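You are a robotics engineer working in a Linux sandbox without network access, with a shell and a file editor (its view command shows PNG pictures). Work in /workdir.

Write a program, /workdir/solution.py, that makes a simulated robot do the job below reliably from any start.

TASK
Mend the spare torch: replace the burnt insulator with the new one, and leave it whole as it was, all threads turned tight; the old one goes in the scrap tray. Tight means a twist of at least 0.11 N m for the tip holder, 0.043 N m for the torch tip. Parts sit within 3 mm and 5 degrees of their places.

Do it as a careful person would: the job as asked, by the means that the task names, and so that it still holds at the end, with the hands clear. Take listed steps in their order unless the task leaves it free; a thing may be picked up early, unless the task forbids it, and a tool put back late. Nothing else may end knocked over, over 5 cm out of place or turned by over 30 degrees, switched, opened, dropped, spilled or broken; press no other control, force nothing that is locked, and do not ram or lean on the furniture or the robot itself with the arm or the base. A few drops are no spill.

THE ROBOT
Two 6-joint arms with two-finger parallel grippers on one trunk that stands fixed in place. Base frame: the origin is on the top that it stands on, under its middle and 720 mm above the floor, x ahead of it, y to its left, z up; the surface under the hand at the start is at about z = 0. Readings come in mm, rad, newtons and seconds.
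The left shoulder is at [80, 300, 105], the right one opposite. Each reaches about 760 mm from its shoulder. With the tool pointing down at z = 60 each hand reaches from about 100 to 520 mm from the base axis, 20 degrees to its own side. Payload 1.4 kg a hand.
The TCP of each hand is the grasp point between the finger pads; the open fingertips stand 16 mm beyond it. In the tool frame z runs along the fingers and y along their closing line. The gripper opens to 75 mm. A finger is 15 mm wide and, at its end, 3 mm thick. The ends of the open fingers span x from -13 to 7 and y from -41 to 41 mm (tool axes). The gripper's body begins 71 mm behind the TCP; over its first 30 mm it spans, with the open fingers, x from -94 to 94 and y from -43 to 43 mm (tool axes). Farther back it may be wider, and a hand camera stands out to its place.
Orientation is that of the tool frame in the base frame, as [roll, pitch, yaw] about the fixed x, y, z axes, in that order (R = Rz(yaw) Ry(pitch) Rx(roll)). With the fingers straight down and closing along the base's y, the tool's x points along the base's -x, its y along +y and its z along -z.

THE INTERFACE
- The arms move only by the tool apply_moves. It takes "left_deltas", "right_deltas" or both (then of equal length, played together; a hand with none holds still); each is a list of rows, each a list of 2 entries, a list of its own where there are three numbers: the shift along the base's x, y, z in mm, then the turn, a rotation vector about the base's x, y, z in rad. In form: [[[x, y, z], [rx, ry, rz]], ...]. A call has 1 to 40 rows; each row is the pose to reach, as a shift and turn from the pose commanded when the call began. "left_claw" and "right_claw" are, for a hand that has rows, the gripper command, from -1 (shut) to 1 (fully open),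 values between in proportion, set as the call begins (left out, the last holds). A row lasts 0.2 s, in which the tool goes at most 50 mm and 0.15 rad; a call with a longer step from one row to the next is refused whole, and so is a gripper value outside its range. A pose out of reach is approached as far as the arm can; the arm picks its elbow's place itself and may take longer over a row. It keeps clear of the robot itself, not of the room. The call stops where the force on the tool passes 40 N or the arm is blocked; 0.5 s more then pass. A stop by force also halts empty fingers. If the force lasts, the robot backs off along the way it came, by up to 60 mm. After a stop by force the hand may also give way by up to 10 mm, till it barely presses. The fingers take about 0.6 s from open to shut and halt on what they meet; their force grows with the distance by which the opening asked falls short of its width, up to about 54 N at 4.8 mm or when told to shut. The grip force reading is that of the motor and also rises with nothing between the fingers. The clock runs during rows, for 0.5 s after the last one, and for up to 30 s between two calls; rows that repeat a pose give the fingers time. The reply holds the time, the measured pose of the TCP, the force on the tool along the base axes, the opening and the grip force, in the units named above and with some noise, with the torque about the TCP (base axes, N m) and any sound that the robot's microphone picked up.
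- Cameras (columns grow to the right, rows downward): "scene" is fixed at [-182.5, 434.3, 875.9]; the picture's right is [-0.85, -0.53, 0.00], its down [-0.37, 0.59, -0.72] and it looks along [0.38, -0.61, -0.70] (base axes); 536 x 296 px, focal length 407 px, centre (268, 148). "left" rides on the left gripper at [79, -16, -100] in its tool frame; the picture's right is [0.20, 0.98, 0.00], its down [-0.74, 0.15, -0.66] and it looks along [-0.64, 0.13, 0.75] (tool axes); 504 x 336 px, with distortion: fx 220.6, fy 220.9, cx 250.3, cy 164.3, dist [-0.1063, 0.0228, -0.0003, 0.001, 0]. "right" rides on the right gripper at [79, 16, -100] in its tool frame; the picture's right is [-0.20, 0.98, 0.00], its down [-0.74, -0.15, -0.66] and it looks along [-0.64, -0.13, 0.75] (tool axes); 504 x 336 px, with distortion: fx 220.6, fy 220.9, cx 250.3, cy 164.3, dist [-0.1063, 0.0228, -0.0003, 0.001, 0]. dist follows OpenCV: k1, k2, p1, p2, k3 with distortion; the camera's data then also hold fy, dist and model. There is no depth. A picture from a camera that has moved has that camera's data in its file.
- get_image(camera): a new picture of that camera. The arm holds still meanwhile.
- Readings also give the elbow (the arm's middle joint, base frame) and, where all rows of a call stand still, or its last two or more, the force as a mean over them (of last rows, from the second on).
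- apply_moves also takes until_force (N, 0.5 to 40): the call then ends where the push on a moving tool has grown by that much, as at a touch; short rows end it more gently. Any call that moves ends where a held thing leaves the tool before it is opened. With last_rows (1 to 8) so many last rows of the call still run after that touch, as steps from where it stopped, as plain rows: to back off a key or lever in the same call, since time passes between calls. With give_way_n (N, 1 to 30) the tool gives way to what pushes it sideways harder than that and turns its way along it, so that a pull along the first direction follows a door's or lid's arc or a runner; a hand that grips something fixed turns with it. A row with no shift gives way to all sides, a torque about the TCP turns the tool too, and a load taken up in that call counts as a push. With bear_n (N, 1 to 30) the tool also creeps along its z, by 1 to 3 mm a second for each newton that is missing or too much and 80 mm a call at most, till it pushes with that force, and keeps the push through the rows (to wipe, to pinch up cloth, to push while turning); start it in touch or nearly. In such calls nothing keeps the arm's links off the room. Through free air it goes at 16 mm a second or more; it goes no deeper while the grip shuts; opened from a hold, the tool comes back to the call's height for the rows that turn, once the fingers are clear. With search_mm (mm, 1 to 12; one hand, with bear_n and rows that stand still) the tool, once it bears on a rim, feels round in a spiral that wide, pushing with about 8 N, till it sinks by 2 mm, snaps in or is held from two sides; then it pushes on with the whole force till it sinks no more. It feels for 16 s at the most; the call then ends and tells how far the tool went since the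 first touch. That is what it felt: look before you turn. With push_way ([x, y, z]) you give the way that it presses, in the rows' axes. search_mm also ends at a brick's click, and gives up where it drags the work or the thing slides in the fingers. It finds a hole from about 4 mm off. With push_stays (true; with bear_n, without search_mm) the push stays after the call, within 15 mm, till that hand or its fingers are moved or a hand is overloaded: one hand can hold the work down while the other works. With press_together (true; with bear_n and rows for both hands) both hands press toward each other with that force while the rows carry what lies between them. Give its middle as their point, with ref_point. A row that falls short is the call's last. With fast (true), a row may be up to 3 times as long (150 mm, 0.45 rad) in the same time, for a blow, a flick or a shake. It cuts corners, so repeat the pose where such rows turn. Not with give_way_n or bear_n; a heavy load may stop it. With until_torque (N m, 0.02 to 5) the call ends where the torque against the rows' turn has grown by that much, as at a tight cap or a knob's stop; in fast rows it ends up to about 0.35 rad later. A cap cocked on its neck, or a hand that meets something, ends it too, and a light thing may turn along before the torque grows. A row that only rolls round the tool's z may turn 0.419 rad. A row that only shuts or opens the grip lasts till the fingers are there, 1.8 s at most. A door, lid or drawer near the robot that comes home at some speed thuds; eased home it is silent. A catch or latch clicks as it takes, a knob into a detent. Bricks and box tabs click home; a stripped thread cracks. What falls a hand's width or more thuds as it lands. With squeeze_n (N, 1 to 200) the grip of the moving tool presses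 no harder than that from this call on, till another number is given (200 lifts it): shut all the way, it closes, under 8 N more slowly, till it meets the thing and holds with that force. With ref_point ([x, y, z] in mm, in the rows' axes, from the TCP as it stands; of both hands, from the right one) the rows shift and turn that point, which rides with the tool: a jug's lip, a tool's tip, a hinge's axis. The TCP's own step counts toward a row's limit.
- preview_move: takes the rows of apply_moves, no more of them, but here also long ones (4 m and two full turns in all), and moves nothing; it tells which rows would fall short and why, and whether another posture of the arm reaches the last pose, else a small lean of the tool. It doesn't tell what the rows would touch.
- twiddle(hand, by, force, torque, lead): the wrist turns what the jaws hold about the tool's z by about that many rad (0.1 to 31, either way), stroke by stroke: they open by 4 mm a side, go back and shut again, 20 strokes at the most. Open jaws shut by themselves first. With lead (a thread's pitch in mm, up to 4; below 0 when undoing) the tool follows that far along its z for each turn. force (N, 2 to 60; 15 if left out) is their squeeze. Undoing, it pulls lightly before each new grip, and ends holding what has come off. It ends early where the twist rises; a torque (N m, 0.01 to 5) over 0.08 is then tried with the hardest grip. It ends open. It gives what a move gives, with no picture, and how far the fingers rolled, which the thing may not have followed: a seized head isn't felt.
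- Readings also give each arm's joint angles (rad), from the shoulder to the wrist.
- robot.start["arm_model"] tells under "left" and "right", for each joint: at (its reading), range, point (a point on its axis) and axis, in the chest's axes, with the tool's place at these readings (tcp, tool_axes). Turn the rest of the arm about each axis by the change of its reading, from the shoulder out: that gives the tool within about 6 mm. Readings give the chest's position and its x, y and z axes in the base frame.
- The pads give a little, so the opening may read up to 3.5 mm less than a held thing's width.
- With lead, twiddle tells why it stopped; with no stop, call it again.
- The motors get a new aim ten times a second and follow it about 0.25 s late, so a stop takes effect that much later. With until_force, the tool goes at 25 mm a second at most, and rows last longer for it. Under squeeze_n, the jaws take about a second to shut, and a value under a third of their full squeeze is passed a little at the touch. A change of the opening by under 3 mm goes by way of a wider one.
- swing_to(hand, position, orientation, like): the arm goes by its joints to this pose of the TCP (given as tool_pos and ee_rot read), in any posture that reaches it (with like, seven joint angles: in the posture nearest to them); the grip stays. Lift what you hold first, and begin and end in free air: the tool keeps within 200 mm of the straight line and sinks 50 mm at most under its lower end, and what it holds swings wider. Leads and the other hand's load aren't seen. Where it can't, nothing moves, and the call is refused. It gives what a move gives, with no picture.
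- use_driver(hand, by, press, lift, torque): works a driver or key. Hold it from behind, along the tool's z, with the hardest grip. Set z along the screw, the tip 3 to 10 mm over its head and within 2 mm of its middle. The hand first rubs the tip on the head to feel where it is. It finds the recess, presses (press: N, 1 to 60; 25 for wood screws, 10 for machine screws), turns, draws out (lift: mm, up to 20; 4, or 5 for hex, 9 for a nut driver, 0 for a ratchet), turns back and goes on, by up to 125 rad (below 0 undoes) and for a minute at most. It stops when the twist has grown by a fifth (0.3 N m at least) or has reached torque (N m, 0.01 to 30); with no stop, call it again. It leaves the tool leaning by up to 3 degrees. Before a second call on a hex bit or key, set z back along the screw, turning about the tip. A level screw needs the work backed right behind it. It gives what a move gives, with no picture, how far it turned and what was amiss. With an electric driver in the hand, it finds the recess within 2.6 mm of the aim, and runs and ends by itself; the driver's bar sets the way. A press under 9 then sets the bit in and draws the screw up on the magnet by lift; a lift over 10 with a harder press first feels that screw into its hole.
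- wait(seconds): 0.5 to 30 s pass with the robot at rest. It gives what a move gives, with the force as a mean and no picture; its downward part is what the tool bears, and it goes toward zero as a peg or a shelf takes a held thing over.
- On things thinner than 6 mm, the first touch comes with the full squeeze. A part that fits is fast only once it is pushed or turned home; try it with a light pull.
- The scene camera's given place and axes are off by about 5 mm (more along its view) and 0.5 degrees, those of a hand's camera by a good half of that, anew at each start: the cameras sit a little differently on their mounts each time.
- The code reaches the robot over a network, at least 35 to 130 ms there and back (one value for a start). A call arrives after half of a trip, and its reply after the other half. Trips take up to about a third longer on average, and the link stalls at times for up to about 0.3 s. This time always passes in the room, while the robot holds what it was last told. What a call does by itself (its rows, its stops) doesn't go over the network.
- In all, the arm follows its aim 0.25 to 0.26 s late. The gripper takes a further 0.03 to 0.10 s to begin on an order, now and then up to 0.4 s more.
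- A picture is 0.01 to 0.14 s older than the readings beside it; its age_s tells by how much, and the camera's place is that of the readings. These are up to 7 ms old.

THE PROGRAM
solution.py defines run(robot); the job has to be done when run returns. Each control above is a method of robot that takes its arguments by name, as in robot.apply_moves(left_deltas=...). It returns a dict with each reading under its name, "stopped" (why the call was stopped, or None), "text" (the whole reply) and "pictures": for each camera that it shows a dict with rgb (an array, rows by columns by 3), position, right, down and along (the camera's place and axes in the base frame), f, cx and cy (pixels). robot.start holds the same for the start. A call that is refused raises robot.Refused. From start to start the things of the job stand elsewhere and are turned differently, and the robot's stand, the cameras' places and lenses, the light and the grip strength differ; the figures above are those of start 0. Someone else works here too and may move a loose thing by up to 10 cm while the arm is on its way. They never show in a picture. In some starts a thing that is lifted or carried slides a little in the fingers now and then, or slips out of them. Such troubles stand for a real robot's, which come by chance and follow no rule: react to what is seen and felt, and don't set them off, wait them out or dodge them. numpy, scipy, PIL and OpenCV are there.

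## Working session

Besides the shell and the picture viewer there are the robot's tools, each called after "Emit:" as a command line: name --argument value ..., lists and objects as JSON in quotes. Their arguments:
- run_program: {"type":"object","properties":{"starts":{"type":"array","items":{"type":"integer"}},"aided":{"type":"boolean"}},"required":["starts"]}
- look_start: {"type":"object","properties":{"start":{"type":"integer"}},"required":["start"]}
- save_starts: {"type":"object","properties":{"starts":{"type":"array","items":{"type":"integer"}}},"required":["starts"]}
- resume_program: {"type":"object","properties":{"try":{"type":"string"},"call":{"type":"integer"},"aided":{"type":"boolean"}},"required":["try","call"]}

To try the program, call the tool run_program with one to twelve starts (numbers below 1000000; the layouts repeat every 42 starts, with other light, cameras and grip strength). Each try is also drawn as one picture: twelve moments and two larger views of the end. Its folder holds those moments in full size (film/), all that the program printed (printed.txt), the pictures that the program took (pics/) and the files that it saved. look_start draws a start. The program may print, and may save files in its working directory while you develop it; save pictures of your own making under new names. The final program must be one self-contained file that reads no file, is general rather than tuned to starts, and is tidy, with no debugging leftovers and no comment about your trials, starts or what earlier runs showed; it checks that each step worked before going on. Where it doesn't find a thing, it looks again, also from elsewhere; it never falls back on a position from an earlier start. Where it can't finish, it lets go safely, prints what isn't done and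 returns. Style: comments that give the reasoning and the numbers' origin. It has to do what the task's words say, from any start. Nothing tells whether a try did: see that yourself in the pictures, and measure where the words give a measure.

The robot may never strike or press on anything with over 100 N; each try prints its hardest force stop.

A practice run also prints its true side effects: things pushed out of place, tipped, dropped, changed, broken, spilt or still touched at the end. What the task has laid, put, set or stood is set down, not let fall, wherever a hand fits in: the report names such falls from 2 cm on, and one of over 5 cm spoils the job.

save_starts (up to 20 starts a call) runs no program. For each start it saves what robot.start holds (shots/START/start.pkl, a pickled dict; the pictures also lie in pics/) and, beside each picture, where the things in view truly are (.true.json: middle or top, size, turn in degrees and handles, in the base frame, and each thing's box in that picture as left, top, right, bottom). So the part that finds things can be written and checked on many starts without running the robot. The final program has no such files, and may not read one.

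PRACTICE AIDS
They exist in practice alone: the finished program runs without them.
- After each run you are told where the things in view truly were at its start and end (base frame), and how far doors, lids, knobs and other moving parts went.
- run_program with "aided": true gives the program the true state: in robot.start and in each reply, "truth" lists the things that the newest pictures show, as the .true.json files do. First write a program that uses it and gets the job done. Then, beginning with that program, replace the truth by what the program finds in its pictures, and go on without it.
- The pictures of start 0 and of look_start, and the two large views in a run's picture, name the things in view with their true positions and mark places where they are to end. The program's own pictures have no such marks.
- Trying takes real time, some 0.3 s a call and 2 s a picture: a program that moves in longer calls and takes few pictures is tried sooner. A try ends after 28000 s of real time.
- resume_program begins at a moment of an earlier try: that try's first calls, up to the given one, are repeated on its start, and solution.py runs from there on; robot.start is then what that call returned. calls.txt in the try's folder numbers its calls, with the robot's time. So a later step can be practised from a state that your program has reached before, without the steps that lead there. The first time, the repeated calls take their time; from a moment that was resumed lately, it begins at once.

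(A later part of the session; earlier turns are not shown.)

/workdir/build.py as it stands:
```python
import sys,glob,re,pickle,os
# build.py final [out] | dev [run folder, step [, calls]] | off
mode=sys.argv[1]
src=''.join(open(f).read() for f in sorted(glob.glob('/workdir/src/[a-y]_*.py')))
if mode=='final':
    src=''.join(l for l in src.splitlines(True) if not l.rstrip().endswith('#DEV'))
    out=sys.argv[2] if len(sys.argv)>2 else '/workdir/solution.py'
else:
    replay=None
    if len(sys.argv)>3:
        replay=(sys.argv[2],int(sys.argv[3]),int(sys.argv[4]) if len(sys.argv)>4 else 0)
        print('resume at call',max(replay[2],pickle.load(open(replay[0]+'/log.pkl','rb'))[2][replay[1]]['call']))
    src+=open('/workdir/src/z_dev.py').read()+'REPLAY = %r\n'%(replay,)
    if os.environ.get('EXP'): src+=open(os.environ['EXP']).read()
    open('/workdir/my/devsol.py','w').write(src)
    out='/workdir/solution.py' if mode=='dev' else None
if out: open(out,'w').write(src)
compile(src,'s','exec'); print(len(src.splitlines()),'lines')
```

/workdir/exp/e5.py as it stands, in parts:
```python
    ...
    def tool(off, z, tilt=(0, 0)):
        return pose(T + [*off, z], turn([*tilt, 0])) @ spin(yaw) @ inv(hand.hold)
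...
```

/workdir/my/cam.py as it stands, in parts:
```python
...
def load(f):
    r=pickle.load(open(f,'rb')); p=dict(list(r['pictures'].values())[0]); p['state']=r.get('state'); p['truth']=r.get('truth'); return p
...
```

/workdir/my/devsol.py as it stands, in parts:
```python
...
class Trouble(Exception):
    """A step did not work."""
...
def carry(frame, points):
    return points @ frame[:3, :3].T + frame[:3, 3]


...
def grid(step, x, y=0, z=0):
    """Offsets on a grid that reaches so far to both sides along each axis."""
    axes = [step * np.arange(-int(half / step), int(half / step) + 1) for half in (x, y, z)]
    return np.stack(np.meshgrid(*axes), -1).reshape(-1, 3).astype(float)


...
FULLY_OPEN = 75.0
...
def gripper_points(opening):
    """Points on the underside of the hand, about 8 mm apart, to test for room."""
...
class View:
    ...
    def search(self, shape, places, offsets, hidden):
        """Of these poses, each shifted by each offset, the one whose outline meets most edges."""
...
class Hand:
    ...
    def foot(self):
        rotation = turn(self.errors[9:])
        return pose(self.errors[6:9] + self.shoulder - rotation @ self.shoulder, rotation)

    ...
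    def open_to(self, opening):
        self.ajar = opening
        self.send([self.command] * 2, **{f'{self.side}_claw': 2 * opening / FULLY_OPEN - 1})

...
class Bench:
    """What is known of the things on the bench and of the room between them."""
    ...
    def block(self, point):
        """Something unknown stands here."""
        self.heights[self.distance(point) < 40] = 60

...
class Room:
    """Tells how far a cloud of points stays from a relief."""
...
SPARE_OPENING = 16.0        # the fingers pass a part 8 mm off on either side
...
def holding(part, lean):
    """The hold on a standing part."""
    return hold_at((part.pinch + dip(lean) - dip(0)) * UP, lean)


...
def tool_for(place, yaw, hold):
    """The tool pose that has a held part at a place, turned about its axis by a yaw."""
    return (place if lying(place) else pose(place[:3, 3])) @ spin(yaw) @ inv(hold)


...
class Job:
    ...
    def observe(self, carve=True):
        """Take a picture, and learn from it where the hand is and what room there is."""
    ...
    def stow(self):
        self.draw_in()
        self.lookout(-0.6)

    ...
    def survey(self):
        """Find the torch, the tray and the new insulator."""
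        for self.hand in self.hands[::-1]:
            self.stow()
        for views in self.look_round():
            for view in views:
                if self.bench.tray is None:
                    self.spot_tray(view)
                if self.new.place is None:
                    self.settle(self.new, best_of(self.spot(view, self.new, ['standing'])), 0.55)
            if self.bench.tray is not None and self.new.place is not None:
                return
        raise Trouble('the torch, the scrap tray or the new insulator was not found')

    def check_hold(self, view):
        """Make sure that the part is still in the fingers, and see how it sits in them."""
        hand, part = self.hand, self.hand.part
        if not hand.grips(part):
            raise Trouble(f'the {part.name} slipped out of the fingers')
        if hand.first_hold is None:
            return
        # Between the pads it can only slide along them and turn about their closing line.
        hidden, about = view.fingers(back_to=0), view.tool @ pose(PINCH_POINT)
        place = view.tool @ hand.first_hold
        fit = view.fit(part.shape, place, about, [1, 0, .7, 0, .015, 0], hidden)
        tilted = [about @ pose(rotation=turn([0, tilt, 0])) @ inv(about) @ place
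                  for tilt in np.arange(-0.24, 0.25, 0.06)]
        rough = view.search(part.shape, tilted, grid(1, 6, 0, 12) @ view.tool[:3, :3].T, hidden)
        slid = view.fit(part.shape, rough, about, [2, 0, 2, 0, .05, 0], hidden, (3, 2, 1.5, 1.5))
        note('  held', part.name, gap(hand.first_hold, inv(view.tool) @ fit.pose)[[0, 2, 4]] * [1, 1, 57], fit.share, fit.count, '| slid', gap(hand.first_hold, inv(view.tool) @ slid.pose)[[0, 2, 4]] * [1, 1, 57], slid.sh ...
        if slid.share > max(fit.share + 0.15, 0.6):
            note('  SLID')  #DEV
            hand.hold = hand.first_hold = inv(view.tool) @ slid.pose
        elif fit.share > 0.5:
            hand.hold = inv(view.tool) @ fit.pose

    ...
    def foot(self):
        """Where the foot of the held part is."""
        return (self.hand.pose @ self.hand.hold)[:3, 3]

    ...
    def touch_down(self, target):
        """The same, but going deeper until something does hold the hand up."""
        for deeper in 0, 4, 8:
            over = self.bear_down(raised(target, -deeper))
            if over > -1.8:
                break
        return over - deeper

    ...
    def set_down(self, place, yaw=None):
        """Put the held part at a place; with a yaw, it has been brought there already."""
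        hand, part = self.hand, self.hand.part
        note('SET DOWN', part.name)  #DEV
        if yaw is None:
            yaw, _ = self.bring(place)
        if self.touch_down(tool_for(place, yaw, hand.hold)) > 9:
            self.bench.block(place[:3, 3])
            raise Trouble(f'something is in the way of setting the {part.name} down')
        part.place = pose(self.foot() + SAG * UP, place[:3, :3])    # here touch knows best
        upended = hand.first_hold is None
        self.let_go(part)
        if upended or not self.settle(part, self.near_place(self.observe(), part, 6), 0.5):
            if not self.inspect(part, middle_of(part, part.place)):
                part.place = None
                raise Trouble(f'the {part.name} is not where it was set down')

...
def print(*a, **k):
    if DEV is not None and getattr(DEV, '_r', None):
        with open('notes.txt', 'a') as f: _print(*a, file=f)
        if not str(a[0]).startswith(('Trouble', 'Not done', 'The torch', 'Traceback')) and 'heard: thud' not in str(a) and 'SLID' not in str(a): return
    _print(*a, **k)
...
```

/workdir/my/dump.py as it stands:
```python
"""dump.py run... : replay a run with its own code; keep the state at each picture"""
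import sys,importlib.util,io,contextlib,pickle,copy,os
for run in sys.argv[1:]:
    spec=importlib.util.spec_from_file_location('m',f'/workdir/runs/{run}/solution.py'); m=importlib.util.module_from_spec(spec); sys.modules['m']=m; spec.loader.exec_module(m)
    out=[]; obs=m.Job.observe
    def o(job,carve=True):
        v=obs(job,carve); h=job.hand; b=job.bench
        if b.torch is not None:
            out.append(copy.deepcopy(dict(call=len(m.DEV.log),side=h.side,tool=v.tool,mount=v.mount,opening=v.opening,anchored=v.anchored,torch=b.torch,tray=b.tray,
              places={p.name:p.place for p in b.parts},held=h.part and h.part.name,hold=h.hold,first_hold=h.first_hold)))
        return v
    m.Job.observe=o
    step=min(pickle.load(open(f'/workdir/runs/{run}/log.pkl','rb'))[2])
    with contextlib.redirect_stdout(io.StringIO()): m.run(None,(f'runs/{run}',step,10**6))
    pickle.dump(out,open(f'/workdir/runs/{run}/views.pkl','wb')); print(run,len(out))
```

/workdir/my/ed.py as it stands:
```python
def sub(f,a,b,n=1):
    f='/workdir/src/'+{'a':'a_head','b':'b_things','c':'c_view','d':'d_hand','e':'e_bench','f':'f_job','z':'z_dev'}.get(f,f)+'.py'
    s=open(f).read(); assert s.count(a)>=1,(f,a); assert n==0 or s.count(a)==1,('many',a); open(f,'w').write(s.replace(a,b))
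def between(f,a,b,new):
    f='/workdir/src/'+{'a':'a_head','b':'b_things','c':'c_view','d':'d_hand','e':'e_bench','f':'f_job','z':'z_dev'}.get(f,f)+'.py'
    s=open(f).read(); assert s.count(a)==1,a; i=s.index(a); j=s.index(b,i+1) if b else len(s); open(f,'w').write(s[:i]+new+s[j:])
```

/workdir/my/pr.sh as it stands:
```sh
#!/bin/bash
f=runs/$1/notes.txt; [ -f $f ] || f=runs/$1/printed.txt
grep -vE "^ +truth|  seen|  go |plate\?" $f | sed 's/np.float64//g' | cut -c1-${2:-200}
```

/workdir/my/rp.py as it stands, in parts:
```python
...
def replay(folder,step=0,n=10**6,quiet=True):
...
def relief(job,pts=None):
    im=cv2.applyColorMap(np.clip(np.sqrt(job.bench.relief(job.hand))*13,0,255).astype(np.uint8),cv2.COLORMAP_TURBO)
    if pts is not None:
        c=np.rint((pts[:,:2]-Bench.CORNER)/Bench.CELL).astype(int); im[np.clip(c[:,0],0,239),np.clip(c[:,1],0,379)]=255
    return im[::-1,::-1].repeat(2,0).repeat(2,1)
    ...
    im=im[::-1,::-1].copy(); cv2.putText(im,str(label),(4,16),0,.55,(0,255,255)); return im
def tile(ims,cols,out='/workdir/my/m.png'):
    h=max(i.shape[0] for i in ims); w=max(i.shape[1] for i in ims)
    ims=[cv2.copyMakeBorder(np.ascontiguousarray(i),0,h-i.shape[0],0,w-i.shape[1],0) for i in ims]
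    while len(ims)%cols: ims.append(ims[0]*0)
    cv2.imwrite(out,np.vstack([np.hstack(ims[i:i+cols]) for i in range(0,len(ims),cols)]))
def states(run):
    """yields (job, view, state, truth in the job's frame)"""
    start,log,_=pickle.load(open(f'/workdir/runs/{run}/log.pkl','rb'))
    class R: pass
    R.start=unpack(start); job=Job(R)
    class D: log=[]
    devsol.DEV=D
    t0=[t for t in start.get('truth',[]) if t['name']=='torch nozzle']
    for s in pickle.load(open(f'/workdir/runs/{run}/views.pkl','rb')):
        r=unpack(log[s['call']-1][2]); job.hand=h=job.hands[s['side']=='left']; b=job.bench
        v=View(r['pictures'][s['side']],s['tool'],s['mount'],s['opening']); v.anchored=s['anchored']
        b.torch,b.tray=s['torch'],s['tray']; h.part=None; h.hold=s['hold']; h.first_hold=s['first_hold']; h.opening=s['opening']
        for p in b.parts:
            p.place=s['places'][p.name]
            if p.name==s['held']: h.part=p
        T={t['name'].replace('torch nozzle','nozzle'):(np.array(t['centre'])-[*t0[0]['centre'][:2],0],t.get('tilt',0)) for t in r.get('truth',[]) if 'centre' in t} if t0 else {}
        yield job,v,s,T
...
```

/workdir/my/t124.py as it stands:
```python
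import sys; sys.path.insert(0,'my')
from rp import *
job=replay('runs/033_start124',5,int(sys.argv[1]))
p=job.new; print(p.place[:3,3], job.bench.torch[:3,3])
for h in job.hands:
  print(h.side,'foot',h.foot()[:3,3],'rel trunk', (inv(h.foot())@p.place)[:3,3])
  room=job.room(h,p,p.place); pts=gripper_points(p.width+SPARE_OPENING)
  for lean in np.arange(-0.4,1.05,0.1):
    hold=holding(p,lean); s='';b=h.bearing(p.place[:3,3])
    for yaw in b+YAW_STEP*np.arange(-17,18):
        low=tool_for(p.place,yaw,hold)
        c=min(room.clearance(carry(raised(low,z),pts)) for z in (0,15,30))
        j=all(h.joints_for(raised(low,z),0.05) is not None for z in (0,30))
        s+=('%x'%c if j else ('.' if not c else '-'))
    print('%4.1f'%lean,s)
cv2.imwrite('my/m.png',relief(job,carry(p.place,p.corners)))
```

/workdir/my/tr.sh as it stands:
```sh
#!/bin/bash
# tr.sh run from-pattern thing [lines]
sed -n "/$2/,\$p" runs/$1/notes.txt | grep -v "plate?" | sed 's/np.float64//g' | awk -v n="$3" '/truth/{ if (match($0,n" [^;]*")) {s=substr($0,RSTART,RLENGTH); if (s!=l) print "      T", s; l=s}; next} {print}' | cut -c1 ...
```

```bash
cd /workdir && head -8 runs/034_start166/calls.txt | cut -c1-250; python - <<'E'
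import pickle,sys,glob
sys.path.insert(0,'my')
from rp import *
for run in '034_start166','033_start124':
    start,log,st=pickle.load(open(f'runs/{run}/log.pkl','rb'))
    print(start['right_tool_pos'],start['right_ee_rot'],start['left_tool_pos'],start['left_ee_rot'])
    for n,k,r in log[:4]: print(n,list(k),len(list(k.values())[0]),r['right_tool_pos'],r['right_ee_rot'],r['right_contact_force'],r['left_tool_pos'],[ (t['centre'],t['yaw']) for t in r['truth'] if t['name']=='leaflet'])
for s in range(42):
    try: st=pickle.load(open(f'shots/{s}/start.pkl','rb'))
    except Exception: continue
    T={}
    for f in glob.glob(f'/workdir/shots/{s}/pics/*.true.json'):
        d=json.load(open(f))
        for t in (d if isinstance(d,list) else d.get('things',d)): T[t['name']]=t
    print(s,np.round(st['right_tool_pos']),np.round(st['left_tool_pos']),T['leaflet']['centre'],T['leaflet']['yaw'],T['torch nozzle']['centre'][:2])
E
```

```text
1 2.4 s apply_moves
2 4.6 s apply_moves
3 7.0 s apply_moves
4 8.7 s apply_moves
5 10.1 s apply_moves
6 10.2 s get_image
7 11.6 s apply_moves
8 12.6 s apply_moves
[379.0, -403.2, 127.1] [3.129, -0.002, 3.14] [397.3, 294.1, 120.8] [-3.128, -0.005, -3.136]
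apply_moves ['left_deltas'] 9 [379.1, -402.9, 127.1] [3.129, -0.002, 3.14] [-0.3, -0.6, -0.8] [208.8, 297.0, 189.1] [([382.0, -115.0, 133.0], -95.0)]
apply_moves ['left_deltas'] 8 [379.1, -403.0, 127.1] [3.129, -0.002, 3.14] [-0.1, -0.7, 0.2] [183.9, 386.5, 189.7] [([382.0, -115.0, 133.0], -95.0)]
apply_moves ['right_deltas'] 9 [201.4, -345.9, 190.1] [3.14, 0.195, 2.829] [0.2, 0.7, 1.3] [184.4, 386.0, 189.8] [([381.0, -113.0, 133.0], -96.0)]
apply_moves ['right_deltas'] 6 [184.8, -384.2, 190.7] [-3.136, 0.208, 2.541] [0.5, 0.1, 0.3] [184.4, 386.0, 189.9] [([381.0, -113.0, 133.0], -96.0)]
[377.6, -409.8, 121.8] [-3.138, -0.024, 3.129] [397.1, 294.1, 112.9] [-3.128, -0.005, -3.137]
apply_moves ['left_deltas'] 9 [377.5, -410.0, 121.8] [-3.136, -0.024, 3.129] [0.1, 0.0, -0.9] [207.2, 296.0, 189.5] [([382.0, -115.0, 133.0], -95.0)]
apply_moves ['left_deltas'] 8 [377.5, -410.0, 121.8] [-3.136, -0.024, 3.129] [-0.9, -0.3, 0.0] [185.0, 384.6, 190.0] [([382.0, -115.0, 133.0], -95.0)]
apply_moves ['right_deltas'] 9 [200.0, -348.1, 189.0] [-3.138, 0.195, 2.815] [1.5, 0.1, 0.7] [185.0, 384.7, 190.1] [([382.0, -115.0, 133.0], -95.0)]
apply_moves ['right_deltas'] 6 [184.4, -384.5, 188.7] [-3.14, 0.201, 2.536] [0.9, 0.7, -1.3] [185.1, 384.8, 190.2] [([382.0, -115.0, 133.0], -95.0)]
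0 [ 396. -295.  126.] [397. 293. 122.] [532.0, -235.0, 133.0] -91.0 [215.0, -155.0]
1 [ 305. -294.  127.] [397. 294. 119.] [500.0, -84.0, 133.0] -105.0 [215.0, -55.0]
2 [ 397. -294.  127.] [397. 294. 121.] [560.0, -157.0, 133.0] -96.0 [215.0, -105.0]
3 [ 306. -295.  126.] [397. 294. 119.] [524.0, -80.0, 133.0] -104.0 [215.0, -155.0]
4 [ 306. -295.  127.] [397. 294. 118.] [469.0, -65.0, 133.0] -98.0 [215.0, -105.0]
5 [ 398. -294.  125.] [397. 294. 117.] [483.0, 3.0, 133.0] -75.0 [215.0, -55.0]
6 [ 398. -295.  125.] [388. 220. 133.] [541.0, 43.0, 133.0] -71.0 [215.0, -55.0]
7 [ 306. -294.  127.] [397. 295. 119.] [467.0, -100.0, 133.0] -99.0 [165.0, -105.0]
8 [ 306. -294.  127.] [397. 293. 121.] [464.0, -162.0, 133.0] -76.0 [215.0, -105.0]
9 [ 399. -294.  124.] [398. 294. 117.] [516.0, -127.0, 133.0] -85.0 [165.0, -5.0]
10 [ 306. -294.  128.] [397. 294. 121.] [452.0, -51.0, 133.0] -97.0 [215.0, -55.0]
11 [ 306. -295.  127.] [397. 294. 120.] [450.0, -252.0, 133.0] -93.0 [215.0, -155.0]
12 [ 398. -294.  124.] [398. 294. 117.] [548.0, -51.0, 133.0] -79.0 [215.0, -105.0]
14 [ 395. -294.  128.] [397. 294. 130.] [564.0, 2.0, 133.0] -83.0 [215.0, -55.0]
15 [ 398. -294.  125.] [398. 294. 118.] [526.0, -167.0, 133.0] -89.0 [165.0, -105.0]
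16 [ 306. -295.  127.] [395. 294. 120.] [474.0, -191.0, 133.0] -83.0 [165.0, -155.0]
17 [ 306. -294.  126.] [397. 294. 114.] [433.0, -234.0, 133.0] -92.0 [165.0, -105.0]
18 [ 306. -295.  127.] [397. 294. 126.] [449.0, -164.0, 133.0] -85.0 [215.0, -55.0]
19 [ 398. -294.  125.] [397. 294. 118.] [558.0, -155.0, 133.0] -91.0 [215.0, -55.0]
20 [ 397. -294.  127.] [398. 294. 119.] [543.0, -27.0, 133.0] -93.0 [165.0, -105.0]
21 [ 306. -294.  127.] [397. 294. 113.] [418.0, -25.0, 133.0] -92.0 [165.0, -55.0]
22 [ 398. -294.  125.] [398. 295. 117.] [481.0, 11.0, 133.0] -75.0 [165.0, -5.0]
23 [ 398. -294.  124.] [398. 294. 117.] [575.0, -48.0, 133.0] -82.0 [215.0, -105.0]
24 [ 398. -294.  125.] [398. 294. 117.] [568.0, -72.0, 133.0] -82.0 [215.0, -55.0]
25 [ 397. -294.  125.] [398. 294. 119.] [475.0, -76.0, 133.0] -71.0 [215.0, -155.0]
26 [ 387. -220.  125.] [397. 294. 117.] [541.0, -36.0, 133.0] -105.0 [215.0, -155.0]
27 [ 398. -295.  124.] [397. 294. 117.] [524.0, -18.0, 133.0] -69.0 [215.0, -55.0]
28 [ 387. -220.  127.] [397. 294. 120.] [534.0, -145.0, 133.0] -99.0 [215.0, -155.0]
29 [ 306. -295.  127.] [397. 294. 109.] [413.0, -139.0, 133.0] -80.0 [115.0, -55.0]
30 [ 306. -295.  126.] [398. 294. 112.] [455.0, -106.0, 133.0] -96.0 [215.0, -105.0]
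31 [ 398. -295.  125.] [306. 294. 142.] [427.0, 24.0, 133.0] -86.0 [165.0, -5.0]
32 [ 399. -294.  124.] [397. 293. 115.] [556.0, -146.0, 133.0] -93.0 [215.0, -55.0]
33 [ 398. -295.  126.] [398. 294. 114.] [526.0, -63.0, 133.0] -80.0 [215.0, -105.0]
34 [ 397. -295.  126.] [398. 294. 114.] [478.0, -25.0, 133.0] -80.0 [215.0, -55.0]
35 [ 396. -294.  126.] [397. 294. 122.] [581.0, -83.0, 133.0] -93.0 [215.0, -55.0]
36 [ 397. -294.  125.] [398. 294. 118.] [510.0, -123.0, 133.0] -71.0 [215.0, -105.0]
37 [ 306. -295.  127.] [398. 293. 120.] [440.0, -195.0, 133.0] -97.0 [215.0, -55.0]
38 [ 396. -294.  128.] [398. 294. 126.] [527.0, -231.0, 133.0] -94.0 [215.0, -105.0]
39 [ 398. -295.  125.] [398. 299. 117.] [479.0, 16.0, 133.0] -85.0 [165.0, -105.0]
40 [ 378. -410.  122.] [397. 294. 113.] [382.0, -115.0, 133.0] -95.0 [115.0, -55.0]
41 [ 398. -295.  125.] [306. 294. 128.] [452.0, 64.0, 133.0] -80.0 [215.0, -55.0]
```

```bash
cd /workdir && cat > my/e2.py <<'E'
import sys; sys.path.insert(0,'my')
from ed import *
sub('f',"""        for self.hand in self.hands[::-1]:
            self.stow()
""","""        for self.hand in self.hands[::-1]:
            self.hand.open_to(0)        # shut, it is 25 mm narrower on the side of the leaflet
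            self.stow()
            self.hand.open_to(FULLY_OPEN)
""")
sub('f',"""        rough = view.search(part.shape, tilted, grid(1, 6, 0, 12) @ view.tool[:3, :3].T, hidden)
""","""        slides = grid(1, 7, 0, max(12, 0.45 * part.height)) @ place[:3, :3].T
        rough = view.search(part.shape, tilted, slides, hidden)
""")
sub('f',"""        if self.touch_down(tool_for(place, yaw, hand.hold)) > 9:
            self.bench.block(place[:3, 3])
            raise Trouble(f'something is in the way of setting the {part.name} down')
""","""        if self.touch_down(tool_for(place, yaw, hand.hold)) > 9:
            self.check_hold(self.observe())         # it may have slid down on the way
            if self.foot()[2] > place[2, 3] + 7:
                self.bench.block(place[:3, 3])
                raise Trouble(f'something is in the way of setting the {part.name} down')
""")
E
python my/e2.py && python build.py off && python my/dump.py 034_start76 034_start77 && my/tr.sh 034_start77 "STEP 6 " "tip holder" 200 | grep -v "  go " | sed -n 1,70p; my/pr.sh 034_start76 | grep -B6 -A6 "165.*SLID"
```

```text
1940 lines
034_start76 80
034_start77 73
[ 172] STEP 6 fitting the gas diffuser cpu 15.16
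[ 172] plan gas diffuser ('right', (15.0), 'lean', (0.0), 'swing', (0.0))
[ 172] TAKE gas diffuser
[ 173] travel [-60.69  89.06  58.  ] clear 9 at 129.14 128.00 8
[ 175]   seen [ 1.45 -0.77  0.24  0.1   0.33 -0.15] 0.99 270 at [-58.86  88.15  57.08]
[ 175]   match gas diffuser  [-60.68  88.55  10.9 ] 0.85 110
[ 177]   lowered [ 0.61 -0.54 -1.14] [2.0, 1.8, 8.1] [0.09, 0.17, -0.04]
[ 177]   floor 1.90 -> 0.76
[ 181]   seen [-0.17  0.16 -0.5   0.22  0.13  0.29] 0.99 237 at [-60.62  88.86  21.92]
[ 181]   match gas diffuser  [-60.24  88.95   9.76] 0.83 128
[ 181]   off by [ 0.38  0.08 -0.16  0.03 -0.14 -0.24]
[ 183]   shut 20.10 24.80
[ 185]   seen [-0.09  0.11  0.06 -0.03 -0.16 -0.08] 0.98 262 at [-60.7   88.76  55.94]
[ 185]   held gas diffuser [-0.75  0.02 -0.03] 0.69 89 | slid [-1.32  1.14  0.73] 0.69 87 opening 20.10
[ 185] PUT ON gas diffuser
[ 185] travel [ -0.31  -0.48 133.38] clear 9 at 125.94 133.38 6
      T tip holder [322.0, -210.0, 11.0]
[ 187]   seen [-1.57  0.84  0.09 -0.14 -0.19  0.03] 1.00 324 at [ -1.66  -0.43 131.89]
[ 187]   held gas diffuser [ 0.34 -0.25 -0.26] 0.27 90 | slid [ -8.04   5.73 -12.39] 0.27 91 opening 19.70
[ 190]   seen [ 0.27  0.4  -0.22 -0.1  -0.24 -0.11] 0.99 326 at [ -1.04   0.15 125.47]
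[ 190]   held gas diffuser [ 0.64 -0.23 -0.  ] 0.34 90 | slid [-1.09  3.68 -3.72] 0.54 94 opening 19.70
[ 190]   off by [ 0.73 -0.63 -0.09  0.09  0.22  0.08]
[ 192]   seen [-0.07 -0.54  0.27 -0.01  0.06  0.02] 1.00 333 at [  0.51  -0.86 116.37]
[ 192]   held gas diffuser [ 0.62 -0.21  0.12] 0.24 90 | slid [-1.09  4.53 -1.48] 0.66 93 opening 19.70
[ 192]   SLID
[ 192]   off by [-0.65  0.64  4.54 -1.37  0.67  0.06]
[ 193]   lowered [-0.66  0.81 -6.07] [0.5, -0.1, 1.1] [-0.01, 0.04, 0.0]
[ 194]   lowered [ 0.93  0.43 -1.66] [0.5, 1.7, 4.8] [-0.06, -0.01, 0.01]
[ 198]   seen [ 0.9   0.38 -0.58  0.22 -0.11 -0.01] 1.00 340 at [  1.69   2.23 129.35]
[ 198]   on torch gas diffuser [ 0.09  0.02 73.47] 0.75 110
[ 198] STEP 7 screwing the tip holder tight cpu 16.66
[ 198] plan tip holder ('right', (15.0), 'lean', (0.0), 'swing', (0.0))
[ 198] TAKE tip holder
[ 199] travel [ 103.75 -156.29   74.69] clear 9 at 129.96 114.69 12
[ 201]   seen [-1.01  0.69 -0.39  0.1   0.09  0.09] 0.98 140 at [ 101.69 -155.     75.23]
[ 201]   match tip holder  [ 103.64 -156.14   23.69] 0.71 95
[ 203]   lowered [-1.28  0.44 -0.51] [0.9, 1.3, 7.8] [-0.1, -0.1, 0.02]
[ 203]   floor 0.69 -> 0.18
[ 207]   seen [ 0.23 -1.56  1.32  0.18  0.21  0.05] 0.72 124 at [ 103.15 -157.36   22.53]
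[ 207]   match tip holder  [ 105.18 -157.6    23.18] 0.66 133
[ 207]   off by [ 2.03 -0.23 -1.35 -0.2  -0.26 -0.06]
[ 209]   seen [-0.43 -1.07  0.4  -0.04  0.   -0.08] 0.75 122 at [ 105.14 -157.97   21.77]
[ 209]   match tip holder  [ 105.24 -158.05   23.18] 0.66 134
[ 209]   off by [ 0.1  -0.08 -0.59  0.02 -0.1   0.02]
[ 211]   shut 18.70 43.30
      T tip holder [324.0, -209.0, 44.0]
[ 213]   seen [ 0.89  1.02 -0.99 -0.08 -0.38 -0.12] 0.91 122 at [ 107.2  -156.02   53.95]
[ 213]   held tip holder [ 0.14 -0.13 -0.33] 0.68 95 | slid [-1.36  2.04 -1.55] 0.59 95 opening 18.70
[ 213] stroke 180.00 0.00
[ 213] PUT ON tip holder
[ 213] travel [ -0.47   0.3  133.38] clear 9 at 123.95 133.38 26
      T tip holder [215.0, -57.0, 123.0] tilt 1
[ 215]   seen [-0.16  0.16  0.05 -0.15  0.17 -0.12] 0.99 331 at [ -1.55  -0.53 132.06]
[ 215]   held tip holder [0.6  0.14 0.28] 0.74 95 | slid [ 8.35  2.27 13.23] 0.49 113 opening 18.70
      T tip holder [213.0, -56.0, 116.0] tilt 1
[ 218]   seen [-0.32 -0.92  0.16 -0.36  0.16  0.06] 0.99 336 at [ -2.73   0.52 124.63]
[ 218]   held tip holder [-0.07  0.11 -0.54] 0.74 94 | slid [2.96 7.56 8.63] 0.44 106 opening 18.70
[ 218]   off by [ 2.37 -0.29  0.99 -0.08 -1.13 -0.26]
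      T tip holder [215.0, -55.0, 116.0]
[ 220]   seen [-0.32  0.3   0.11  0.04  0.13 -0.04] 1.00 335 at [ -1.03   1.26 125.07]
[ 220]   held tip holder [ 0.03 -0.   -0.58] 0.77 94 | slid [2.17 7.7  7.34] 0.36 104 opening 18.70
[ 220]   off by [ 0.58 -0.96  0.44 -0.29 -0.59  0.15]
[ 221]   lowered [-0.37  1.06 -2.  ] [0.3, 3.4, 6.9] [-0.18, 0.18, -0.01]
[ 222]   lowered [-0.81  1.28 -2.04] [1.1, 2.5, 6.1] [-0.14, 0.19, -0.02]
[ 224]   twisted [   1.78   -1.57   -0.36   -0.24    0.37 -178.13] 18.70 [0.05, -0.22, 0.03] [-0.4, 1.4, 1.7] None
      T tip holder [215.0, -55.0, 106.0]
[ 228]   seen [ 0.09 -0.2  -0.07  0.08 -0.1  -0.11] 0.99 339 at [  1.29   0.25 116.27]
[ 228]   off by [-1.29 -0.25  0.73  0.29  0.3   0.35]
[ 228]   on torch tip holder [-0.15  0.15 94.32] 0.68 134
[ 230]   shut 18.70 44.00
[ 154] travel [ -1.63  -2.46 128.  ] clear 9 at 127.69 128.00 15
[ 159]   off by [ 0.07  0.45 -1.4  -0.08 -0.13 -0.11]
[ 161]   shut 20.00 23.30
[ 163]   held burnt insulator [-0.88  0.85  0.6 ] 0.74 85 | slid [-2.46  3.22 -0.01] 0.74 86 opening 20.00
[ 163] travel [ 27.31 186.09  63.35] clear 9 at 133.35 133.35 20
[ 165]   held burnt insulator [-0.98  0.19  0.11] 0.41 85 | slid [-2.63  3.21 -0.68] 0.64 86 opening 20.00
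[ 165]   SLID
[ 165] tray? [ 34.43 195.43   1.14] 0.66 307
[ 165] SET DOWN burnt insulator
[ 166]   lowered [-0.71 -0.57 -1.7 ] [0.2, -0.3, 5.2] [0.01, 0.0, 0.0]
[ 170]   match burnt insulator  [ 30.18 188.25  10.32] 0.88 105
[ 170] STEP 5 fitting the new insulator cpu 16.32
[ 170] plan new insulator ('right', (1.7), 'lean', (0.1), 'swing', (1.04))
```

```bash
cd /workdir && cat > my/thold.py <<'E'
import sys,time; sys.path.insert(0,'my')
from rp import *
for run in sys.argv[1:]:
    print(run)
    for job,v,s,T in states(run):
        if s['held'] and s['first_hold'] is not None:
            job.hand.part=[p for p in job.bench.parts if p.name==s['held']][0]
            out=io.StringIO(); t=time.time()
            with contextlib.redirect_stdout(out):
                try: job.check_hold(v)
                except Trouble as e: print(e)
            o=out.getvalue().replace('\n',' ')
            if 'SLID' in o or s['held']=='nozzle' and '-v' in os.environ.get('F',''): print(s['call'],o[6:],f'{time.time()-t:.2f}s')
E
F=-v python my/thold.py 034_start76; python my/dump.py 034_start69 034_start83 034_start66 034_start166;  python my/thold.py 034_start69 034_start83 034_start66 034_start166 034_start77
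```

```text
034_start76
30    held nozzle [-0.03 -0.27  0.38] 0.92 127 | slid [-0.11  0.05  0.64] 0.90 124 opening 28.30  0.41s
32    held nozzle [-0.07 -0.32  0.29] 0.62 127 | slid [-0.29  0.19  0.64] 0.60 127 opening 28.30  0.40s
36    held nozzle [0.34 0.02 0.08] 0.08 124 | slid [ 4.06 23.57  1.62] 0.73 173 opening 28.10 [   0]   SLID  0.40s
41    held nozzle [ 1.36 -0.33  0.7 ] 0.24 125 | slid [ 3.37 21.43  1.1 ] 0.79 170 opening 28.00 [   0]   SLID  0.39s
46    held nozzle [0.78 0.06 0.19] 0.17 127 | slid [ 4.18 20.32  1.05] 0.89 171 opening 27.90 [   0]   SLID  0.42s
336    held nozzle [-0.94  1.95  0.71] 0.78 128 | slid [-1.74  3.56  0.09] 0.86 134 opening 27.90  0.39s
338    held nozzle [-1.24  2.6  -0.39] 0.84 128 | slid [-1.54  3.46  0.17] 0.85 134 opening 27.90  0.38s
341    held nozzle [-1.28  2.58 -0.44] 0.88 128 | slid [-1.59  3.42  0.08] 0.90 134 opening 27.90  0.38s
344    held nozzle [-1.27  2.58 -0.44] 0.86 128 | slid [-1.55  3.44  0.12] 0.86 134 opening 27.90  0.39s
348    held nozzle [-1.26  2.4  -0.59] 0.77 131 | slid [-1.74  3.69  0.22] 0.78 134 opening 27.90  0.45s
034_start69 65
034_start83 69
034_start66 78
034_start166 117
034_start69
034_start83
034_start66
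034_start166
034_start77
```

```bash
cd /workdir && python build.py dev
```

```text
1940 lines
```

Emit:
run_program --starts '[79,73,74,71,59,135,102,88]' --aided true

```text
start 79: the program ran to its end; ended at 1278 s after 521 calls; force stops 0; side effects: none; picture: runs/035_start79/film.png
truly, at the start (base frame, mm): new insulator middle [289.0, 83.0, 6.0], turned -167.0 degrees; torch nozzle middle [215.0, -55.0, 94.0], turned -90.0 degrees; scrap tray top [270.0, 185.0, 4.0], turned -90.0 degrees; leaflet middle [440.0, -195.0, 133.0], turned -97.0 degrees; scrap tray middle [270.0, 185.0, 14.0], turned -90.0 degrees
truly, at the end (base frame, mm): new insulator middle [215.0, -55.0, 68.0], turned -124.0 degrees; gas diffuser middle [215.0, -55.0, 83.0], turned -42.0 degrees; tip holder middle [386.0, -431.0, 9.0], turned -9.0 degrees; torch tip middle [367.0, -428.0, 9.0], turned -8.0 degrees; torch nozzle middle [132.0, 12.0, 44.0], turned -71.0 degrees; burnt insulator middle [273.0, 191.0, 10.0], turned -71.0 degrees; scrap tray top [270.0, 185.0, 4.0], turned -90.0 degrees; scrap tray middle [270.0, 185.0, 14.0], turned -90.0 degrees; leaflet middle [440.0, -195.0, 133.0], turned -97.0 degrees
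Trouble in taking the gas diffuser off: something is in the way of setting the gas diffuser down.
[ 240] ['heard: thud']
[ 240]   STOPPED ['heard: thud', 'stopped in row 22 (right hand): the held thing left the tool; the commanded pose is now the measured one']
Trouble in screwing the tip holder tight: the right hand was stopped (stopped in row 22 (right hand): the held thing left the tool; the commanded pose is now the measured one).
Trouble in screwing the tip holder tight: the tip holder was not found.
Trouble in screwing the tip holder tight: the left hand has no free way to [201. 249. 160.].
Trouble in screwing the tip holder tight: the left hand has no free way to [201. 249. 160.].
Trouble in screwing the tip holder tight: the left hand has no free way to [201. 249. 160.].
Trouble in screwing the tip holder tight: the left hand has no free way to [201. 249. 160.].
Trouble in screwing the tip holder tight: the left hand has no free way to [201. 249. 160.].
Trouble in letting go: the left hand has no free way to [201. 249. 160.].
Not done: screwing the tip holder tight, making sure that the tip is tight, fitting the nozzle, clearing the hands

start 73: the program ran to its end; ended at 720 s after 346 calls; force stops 0; side effects: none; picture: runs/035_start73/film.png
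truly, at the start (base frame, mm): new insulator middle [222.0, 218.0, 6.0], turned -120.0 degrees; torch nozzle middle [165.0, -5.0, 94.0], turned -90.0 degrees; scrap tray top [245.0, 111.0, 4.0], turned -101.0 degrees; scrap tray middle [245.0, 111.0, 14.0], turned -101.0 degrees; leaflet middle [427.0, 24.0, 133.0], turned -86.0 degrees
truly, at the end (base frame, mm): torch nozzle middle [165.0, -6.0, 94.0], turned -24.0 degrees; burnt insulator middle [244.0, 116.0, 10.0], turned -154.0 degrees; scrap tray top [245.0, 111.0, 4.0], turned -101.0 degrees; scrap tray middle [245.0, 111.0, 14.0], turned -101.0 degrees; leaflet middle [427.0, 24.0, 133.0], turned -86.0 degrees
The torch is mended.

start 74: the program ran to its end; ended at 484 s after 252 calls; force stops 0; side effects: none; picture: runs/035_start74/film.png
truly, at the start (base frame, mm): new insulator middle [77.0, -15.0, 6.0], turned -49.0 degrees; torch nozzle middle [215.0, -55.0, 94.0], turned -90.0 degrees; scrap tray top [195.0, 103.0, 4.0], turned -97.0 degrees; leaflet middle [556.0, -146.0, 133.0], turned -93.0 degrees; scrap tray middle [195.0, 103.0, 14.0], turned -97.0 degrees
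truly, at the end (base frame, mm): gas diffuser middle [278.0, -361.0, 9.0], turned -144.0 degrees; tip holder middle [310.0, -253.0, 11.0], turned -41.0 degrees; torch tip middle [310.0, -253.0, 31.0], turned -41.0 degrees; torch nozzle middle [311.0, -131.0, 44.0], turned -113.0 degrees; scrap tray middle [195.0, 103.0, 14.0], turned -97.0 degrees
[ 104]   SLID
Trouble in fitting the new insulator: neither hand has a way to move the new insulator.
Trouble in fitting the new insulator: neither hand has a way to move the new insulator.
Trouble in fitting the new insulator: neither hand has a way to move the new insulator.
Trouble in fitting the new insulator: neither hand has a way to move the new insulator.
Trouble in fitting the new insulator: neither hand has a way to move the new insulator.
Trouble in fitting the new insulator: neither hand has a way to move the new insulator.
Trouble in fitting the new insulator: neither hand has a way to move the new insulator.
Not done: fitting the new insulator, fitting the gas diffuser, screwing the tip holder tight, making sure that the tip is tight, fitting the nozzle, clearing the hands

start 71: the program ran to its end; ended at 916 s after 499 calls; force stops 0; side effects: none; picture: runs/035_start71/film.png
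truly, at the start (base frame, mm): new insulator middle [90.0, 67.0, 6.0], turned -65.0 degrees; torch nozzle middle [115.0, -55.0, 94.0], turned -90.0 degrees; scrap tray top [189.0, 40.0, 4.0], turned -23.0 degrees; leaflet middle [413.0, -139.0, 133.0], turned -80.0 degrees; scrap tray middle [189.0, 40.0, 14.0], turned -23.0 degrees
truly, at the end (base frame, mm): torch nozzle middle [114.0, -56.0, 94.0], turned -93.0 degrees; burnt insulator middle [188.0, 41.0, 10.0], turned -90.0 degrees; scrap tray top [189.0, 40.0, 4.0], turned -23.0 degrees; scrap tray middle [189.0, 40.0, 14.0], turned -23.0 degrees; leaflet middle [413.0, -139.0, 133.0], turned -80.0 degrees
[ 182]   SLID
The torch is mended.

start 59: the program ran to its end; ended at 659 s after 321 calls; force stops 0; side effects: none; picture: runs/035_start59/film.png
truly, at the start (base frame, mm): new insulator middle [107.0, -17.0, 6.0], turned -11.0 degrees; torch nozzle middle [165.0, -105.0, 94.0], turned -90.0 degrees; scrap tray top [220.0, 135.0, 4.0], turned -90.0 degrees; leaflet middle [433.0, -234.0, 133.0], turned -92.0 degrees; scrap tray middle [220.0, 135.0, 14.0], turned -90.0 degrees
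truly, at the end (base frame, mm): torch tip middle [165.0, -105.0, 123.0], turned 45.0 degrees; torch nozzle middle [165.0, -105.0, 94.0], turned -158.0 degrees; burnt insulator middle [225.0, 141.0, 10.0], turned -141.0 degrees; scrap tray top [220.0, 135.0, 4.0], turned -90.0 degrees; scrap tray middle [220.0, 135.0, 14.0], turned -90.0 degrees; leaflet middle [433.0, -234.0, 133.0], turned -92.0 degrees
The torch is mended.

start 135: the program ran to its end; ended at 957 s after 475 calls; force stops 0; side effects: none; picture: runs/035_start135/film.png
truly, at the start (base frame, mm): new insulator middle [62.0, 88.0, 6.0], turned 68.0 degrees; torch nozzle middle [165.0, -5.0, 94.0], turned -90.0 degrees; scrap tray top [228.0, 171.0, 4.0], turned 80.0 degrees; leaflet middle [516.0, -127.0, 133.0], turned -85.0 degrees; scrap tray middle [228.0, 171.0, 14.0], turned 80.0 degrees
truly, at the end (base frame, mm): new insulator middle [165.0, -5.0, 68.0], turned 139.0 degrees; gas diffuser middle [165.0, -5.0, 83.0], turned -91.0 degrees; tip holder middle [165.0, -5.0, 103.0], turned 56.0 degrees; torch tip middle [165.0, -5.0, 123.0], turned 56.0 degrees; torch nozzle middle [165.0, -5.0, 94.0], turned -91.0 degrees; burnt insulator middle [232.0, 177.0, 10.0], turned -92.0 degrees; scrap tray top [228.0, 171.0, 4.0], turned 80.0 degrees; scrap tray middle [228.0, 171.0, 14.0], turned 80.0 degrees; leaflet middle [516.0, -127.0, 133.0], turned -85.0 degrees
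Trouble in fitting the new insulator: the new insulator is not where it was.
Trouble in screwing the tip holder tight: the tip holder does not go onto the torch.
[ 304]   SLID
The torch is mended.

start 102: the program ran to its end; ended at 692 s after 332 calls; force stops 0; side effects: none; picture: runs/035_start102/film.png
truly, at the start (base frame, mm): new insulator middle [191.0, 54.0, 6.0], turned -60.0 degrees; torch nozzle middle [215.0, -55.0, 94.0], turned -90.0 degrees; scrap tray top [270.0, 185.0, 4.0], turned -90.0 degrees; leaflet middle [449.0, -164.0, 133.0], turned -85.0 degrees; scrap tray middle [270.0, 185.0, 14.0], turned -90.0 degrees
truly, at the end (base frame, mm): torch nozzle middle [215.0, -55.0, 94.0], turned -89.0 degrees; burnt insulator middle [275.0, 192.0, 10.0], turned -82.0 degrees; scrap tray top [270.0, 185.0, 4.0], turned -90.0 degrees; scrap tray middle [270.0, 185.0, 14.0], turned -90.0 degrees; leaflet middle [449.0, -164.0, 133.0], turned -85.0 degrees
[ 137]   SLID
[ 311]   SLID
The torch is mended.

start 88: the program ran to its end; ended at 662 s after 330 calls; force stops 0; side effects: none; picture: runs/035_start88/film.png
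truly, at the start (base frame, mm): new insulator middle [277.0, -80.0, 6.0], turned 145.0 degrees; torch nozzle middle [215.0, -105.0, 94.0], turned -90.0 degrees; scrap tray top [187.0, 93.0, 4.0], turned -152.0 degrees; leaflet middle [469.0, -65.0, 133.0], turned -98.0 degrees; scrap tray middle [187.0, 93.0, 14.0], turned -152.0 degrees
truly, at the end (base frame, mm): torch tip middle [215.0, -105.0, 123.0], turned 5.0 degrees; torch nozzle middle [214.0, -106.0, 94.0], turned -85.0 degrees; burnt insulator middle [191.0, 100.0, 10.0], turned -21.0 degrees; scrap tray top [187.0, 93.0, 4.0], turned -152.0 degrees; scrap tray middle [187.0, 93.0, 14.0], turned -152.0 degrees; leaflet middle [469.0, -65.0, 133.0], turned -98.0 degrees
[ 132]   SLID
[ 134]   SLID
The torch is mended.
```

```bash
cd /workdir; sed -i "s#runs/033_start124#runs/'+sys.argv[2]+'#" my/t124.py && python my/t124.py 140 035_start74; my/pr.sh 035_start74 | grep -E "STEP|plan|trunk|match new" | head -40
```

```text
[73.36 -4.55  0.  ] [213.17 -38.14   0.  ]
right foot [11.65  0.67 -7.11] rel trunk [61.34 -9.    6.47]
-0.4 ...................................
-0.3 ...................................
-0.2 ...................................
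-0.1 ...................................
-0.0 ...................................
 0.1 ...................................
 0.2 ...................................
 0.3 ...................................
 0.4 ...................................
 0.5 ...................................
 0.6 ...................................
 0.7 ...................................
 0.8 ...................................
 0.9 ...................................
 1.0 ...................................
left foot [0. 0. 0.] rel trunk [73.36 -4.55  0.  ]
-0.4 ......................0000000000000
-0.3 .......................000000000000
-0.2 ............................000....
-0.1 ...................................
-0.0 ...................................
 0.1 ...................................
 0.2 ....000............................
 0.3 ..0000000000.......................
 0.4 ...0000000000......................
 0.5 ...00000000000.....................
 0.6 ....00000000000....................
 0.7 .....0000000000....................
 0.8 .....0000000000....................
 0.9 ......0000000000...................
 1.0 .......000000000...................
[   0] STEP 0 finding the things cpu 0.52
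[  24] trunk? [30.79  7.26  0.  ] 0.08 61
[  24] trunk? [-3.85  4.5   0.  ] 1.00 80
[  24] trunk? [-4.74  5.51  0.  ] 1.00 136
[  24]   match new insulator  [-139.81   33.59    6.  ] 0.73 56
[  24] STEP 1 taking the nozzle off cpu 7.98
[  24] plan nozzle ('right', (13.8), 'lean', (0.1), 'swing', (0.0))
[  42] STEP 2 taking the tip holder off cpu 9.84
[ 109] STEP 3 taking the gas diffuser off cpu 12.85
[ 109] plan gas diffuser ('right', (15.0), 'lean', (0.0), 'swing', (0.0))
[ 126] STEP 4 scrapping the burnt insulator cpu 14.12
[ 126] plan burnt insulator ('right', (9.0), 'lean', (0.0), 'swing', (0.0))
[ 142] STEP 5 fitting the new insulator cpu 16.89
[ 142] plan new insulator None
[ 142] plan new insulator None
[ 160] trunk? [-30. -30.   0.] 0.00 0
[ 160] trunk? [27.7  -5.93  0.  ] 0.03 40
[ 160] trunk? [-3.83  4.67  0.  ] 1.00 75
[ 160] trunk? [-4.88  5.08  0.  ] 1.00 136
[ 160]   match new insulator  [-140.05   33.36    6.  ] 0.88 56
[ 160]   match new insulator  [-139.47   32.6     6.  ] 0.70 61
[ 160]   match new insulator  [-140.35   31.88    6.  ] 0.99 89
[ 160]   match new insulator  [-140.39   25.61    6.  ] 0.82 72
[ 160]   match new insulator  [-155.39   10.61    6.  ] 0.00 0
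[ 160]   match new insulator  [-155.39   10.61    6.  ] 0.00 0
[ 160] plan new insulator None
[ 160] plan new insulator None
[ 177] trunk? [-30. -30.   0.] 0.00 0
[ 177] trunk? [ 30.17 -15.99   0.  ] 0.03 38
[ 177] trunk? [-3.83  4.87  0.  ] 1.00 75
[ 177] trunk? [-4.63  5.21  0.  ] 1.00 136
[ 177]   match new insulator  [-139.96   33.47    6.  ] 0.80 56
[ 177]   match new insulator  [-139.48   32.77    6.  ] 0.69 62
[ 177]   match new insulator  [-140.22   31.78    6.  ] 1.00 87
[ 177]   match new insulator  [-140.79   26.03    6.  ] 0.78 72
[ 177]   match new insulator  [-155.79   11.03    6.  ] 0.00 0
[ 177]   match new insulator  [-155.79   11.03    6.  ] 0.00 0
[ 177] plan new insulator None
[ 177] plan new insulator None
[ 194] trunk? [-30. -30.   0.] 0.00 0
```

View /workdir/runs/035_start74/film.png

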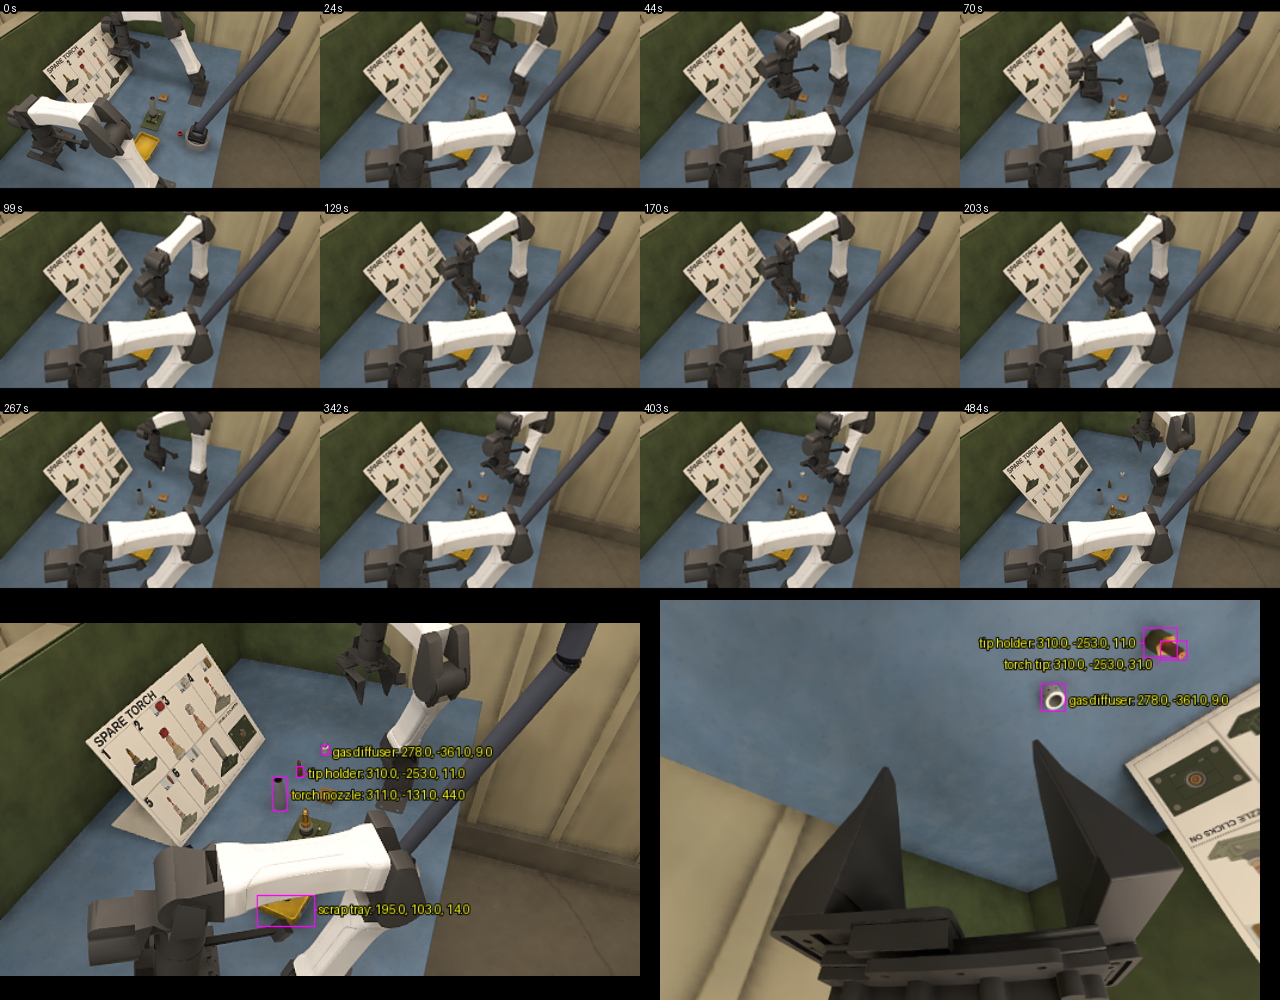

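```bash
cd /workdir && cat > my/t74.py <<'E'
import sys; sys.path.insert(0,'my')
from rp import *
job=replay('runs/035_start74',5,142)
p=job.new; h=job.hands[0]; b=job.bench
rel=b.relief(h,[p]); pts=gripper_points(p.width+SPARE_OPENING)
for lean in (0.5,0.6,0.7,0.8,0.9):
  for yaw in (2.6,2.9,3.14):
    q=carry(tool_for(p.place,yaw,holding(p,lean)),pts)
    g=Room(rel).grown[0]; c=np.rint((q[:,:2]-Bench.CORNER)/Bench.CELL).astype(int); bad=q[:,2]<g[c[:,0],c[:,1]]
    print(lean,yaw,bad.sum(),q[bad][:3].round().tolist(),g[c[:,0],c[:,1]][bad][:3])
im=relief(job); print(im.shape); cv2.imwrite('my/m.png',cv2.resize(im[250:480,230:530],None,fx=3,fy=3,interpolation=0))
print(h.chain.low,h.chain.high)
E
python my/t74.py
```

```text
0.5 2.6 69 [[52.0, -14.0, 35.0], [49.0, -18.0, 35.0], [51.0, -12.0, 44.0]] [47. 47. 47.]
0.5 2.9 24 [[36.0, -14.0, 77.0], [27.0, -12.0, 90.0], [25.0, -19.0, 90.0]] [103. 103. 103.]
0.5 3.14 22 [[28.0, -23.0, 99.0], [39.0, 14.0, 77.0], [40.0, 20.0, 77.0]] [103. 103. 103.]
0.6 2.6 27 [[37.0, -12.0, 81.0], [34.0, -17.0, 81.0], [34.0, -2.0, 94.0]] [103. 103. 103.]
0.6 2.9 7 [[35.0, -14.0, 94.0], [196.0, -31.0, 41.0], [194.0, -38.0, 41.0]] [103.  53.  53.]
0.6 3.14 7 [[38.0, 14.0, 94.0], [38.0, 21.0, 94.0], [199.0, -30.0, 41.0]] [103. 103.  53.]
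0.7 2.6 13 [[37.0, -13.0, 98.0], [33.0, -19.0, 98.0], [195.0, -40.0, 33.0]] [103. 103.  53.]
0.7 2.9 19 [[203.0, -11.0, 28.0], [202.0, -18.0, 28.0], [200.0, -25.0, 28.0]] [29. 29. 53.]
0.7 3.14 12 [[196.0, -30.0, 33.0], [196.0, -37.0, 33.0], [201.0, -8.0, 28.0]] [53. 53. 29.]
0.8 2.6 21 [[192.0, -39.0, 25.0], [189.0, -45.0, 25.0], [185.0, -51.0, 25.0]] [29. 29. 29.]
0.8 2.9 41 [[195.0, -9.0, 25.0], [194.0, -16.0, 25.0], [192.0, -23.0, 25.0]] [29. 29. 29.]
0.8 3.14 25 [[193.0, -8.0, 25.0], [193.0, -15.0, 25.0], [193.0, -23.0, 25.0]] [29. 29. 29.]
0.9 2.6 27 [[186.0, -35.0, 24.0], [189.0, -37.0, 19.0], [186.0, -43.0, 19.0]] [29. 29. 29.]
0.9 2.9 56 [[188.0, -7.0, 24.0], [186.0, -14.0, 24.0], [184.0, -21.0, 24.0]] [29. 29. 29.]
0.9 3.14 41 [[185.0, -8.0, 24.0], [185.0, -15.0, 24.0], [185.0, -23.0, 24.0]] [29. 29. 29.]
(480, 760, 3)
[-2.58 -1.54  0.03 -1.54  0.03 -2.06] [3.02 2.06 3.05 1.54 3.11 2.06]
```

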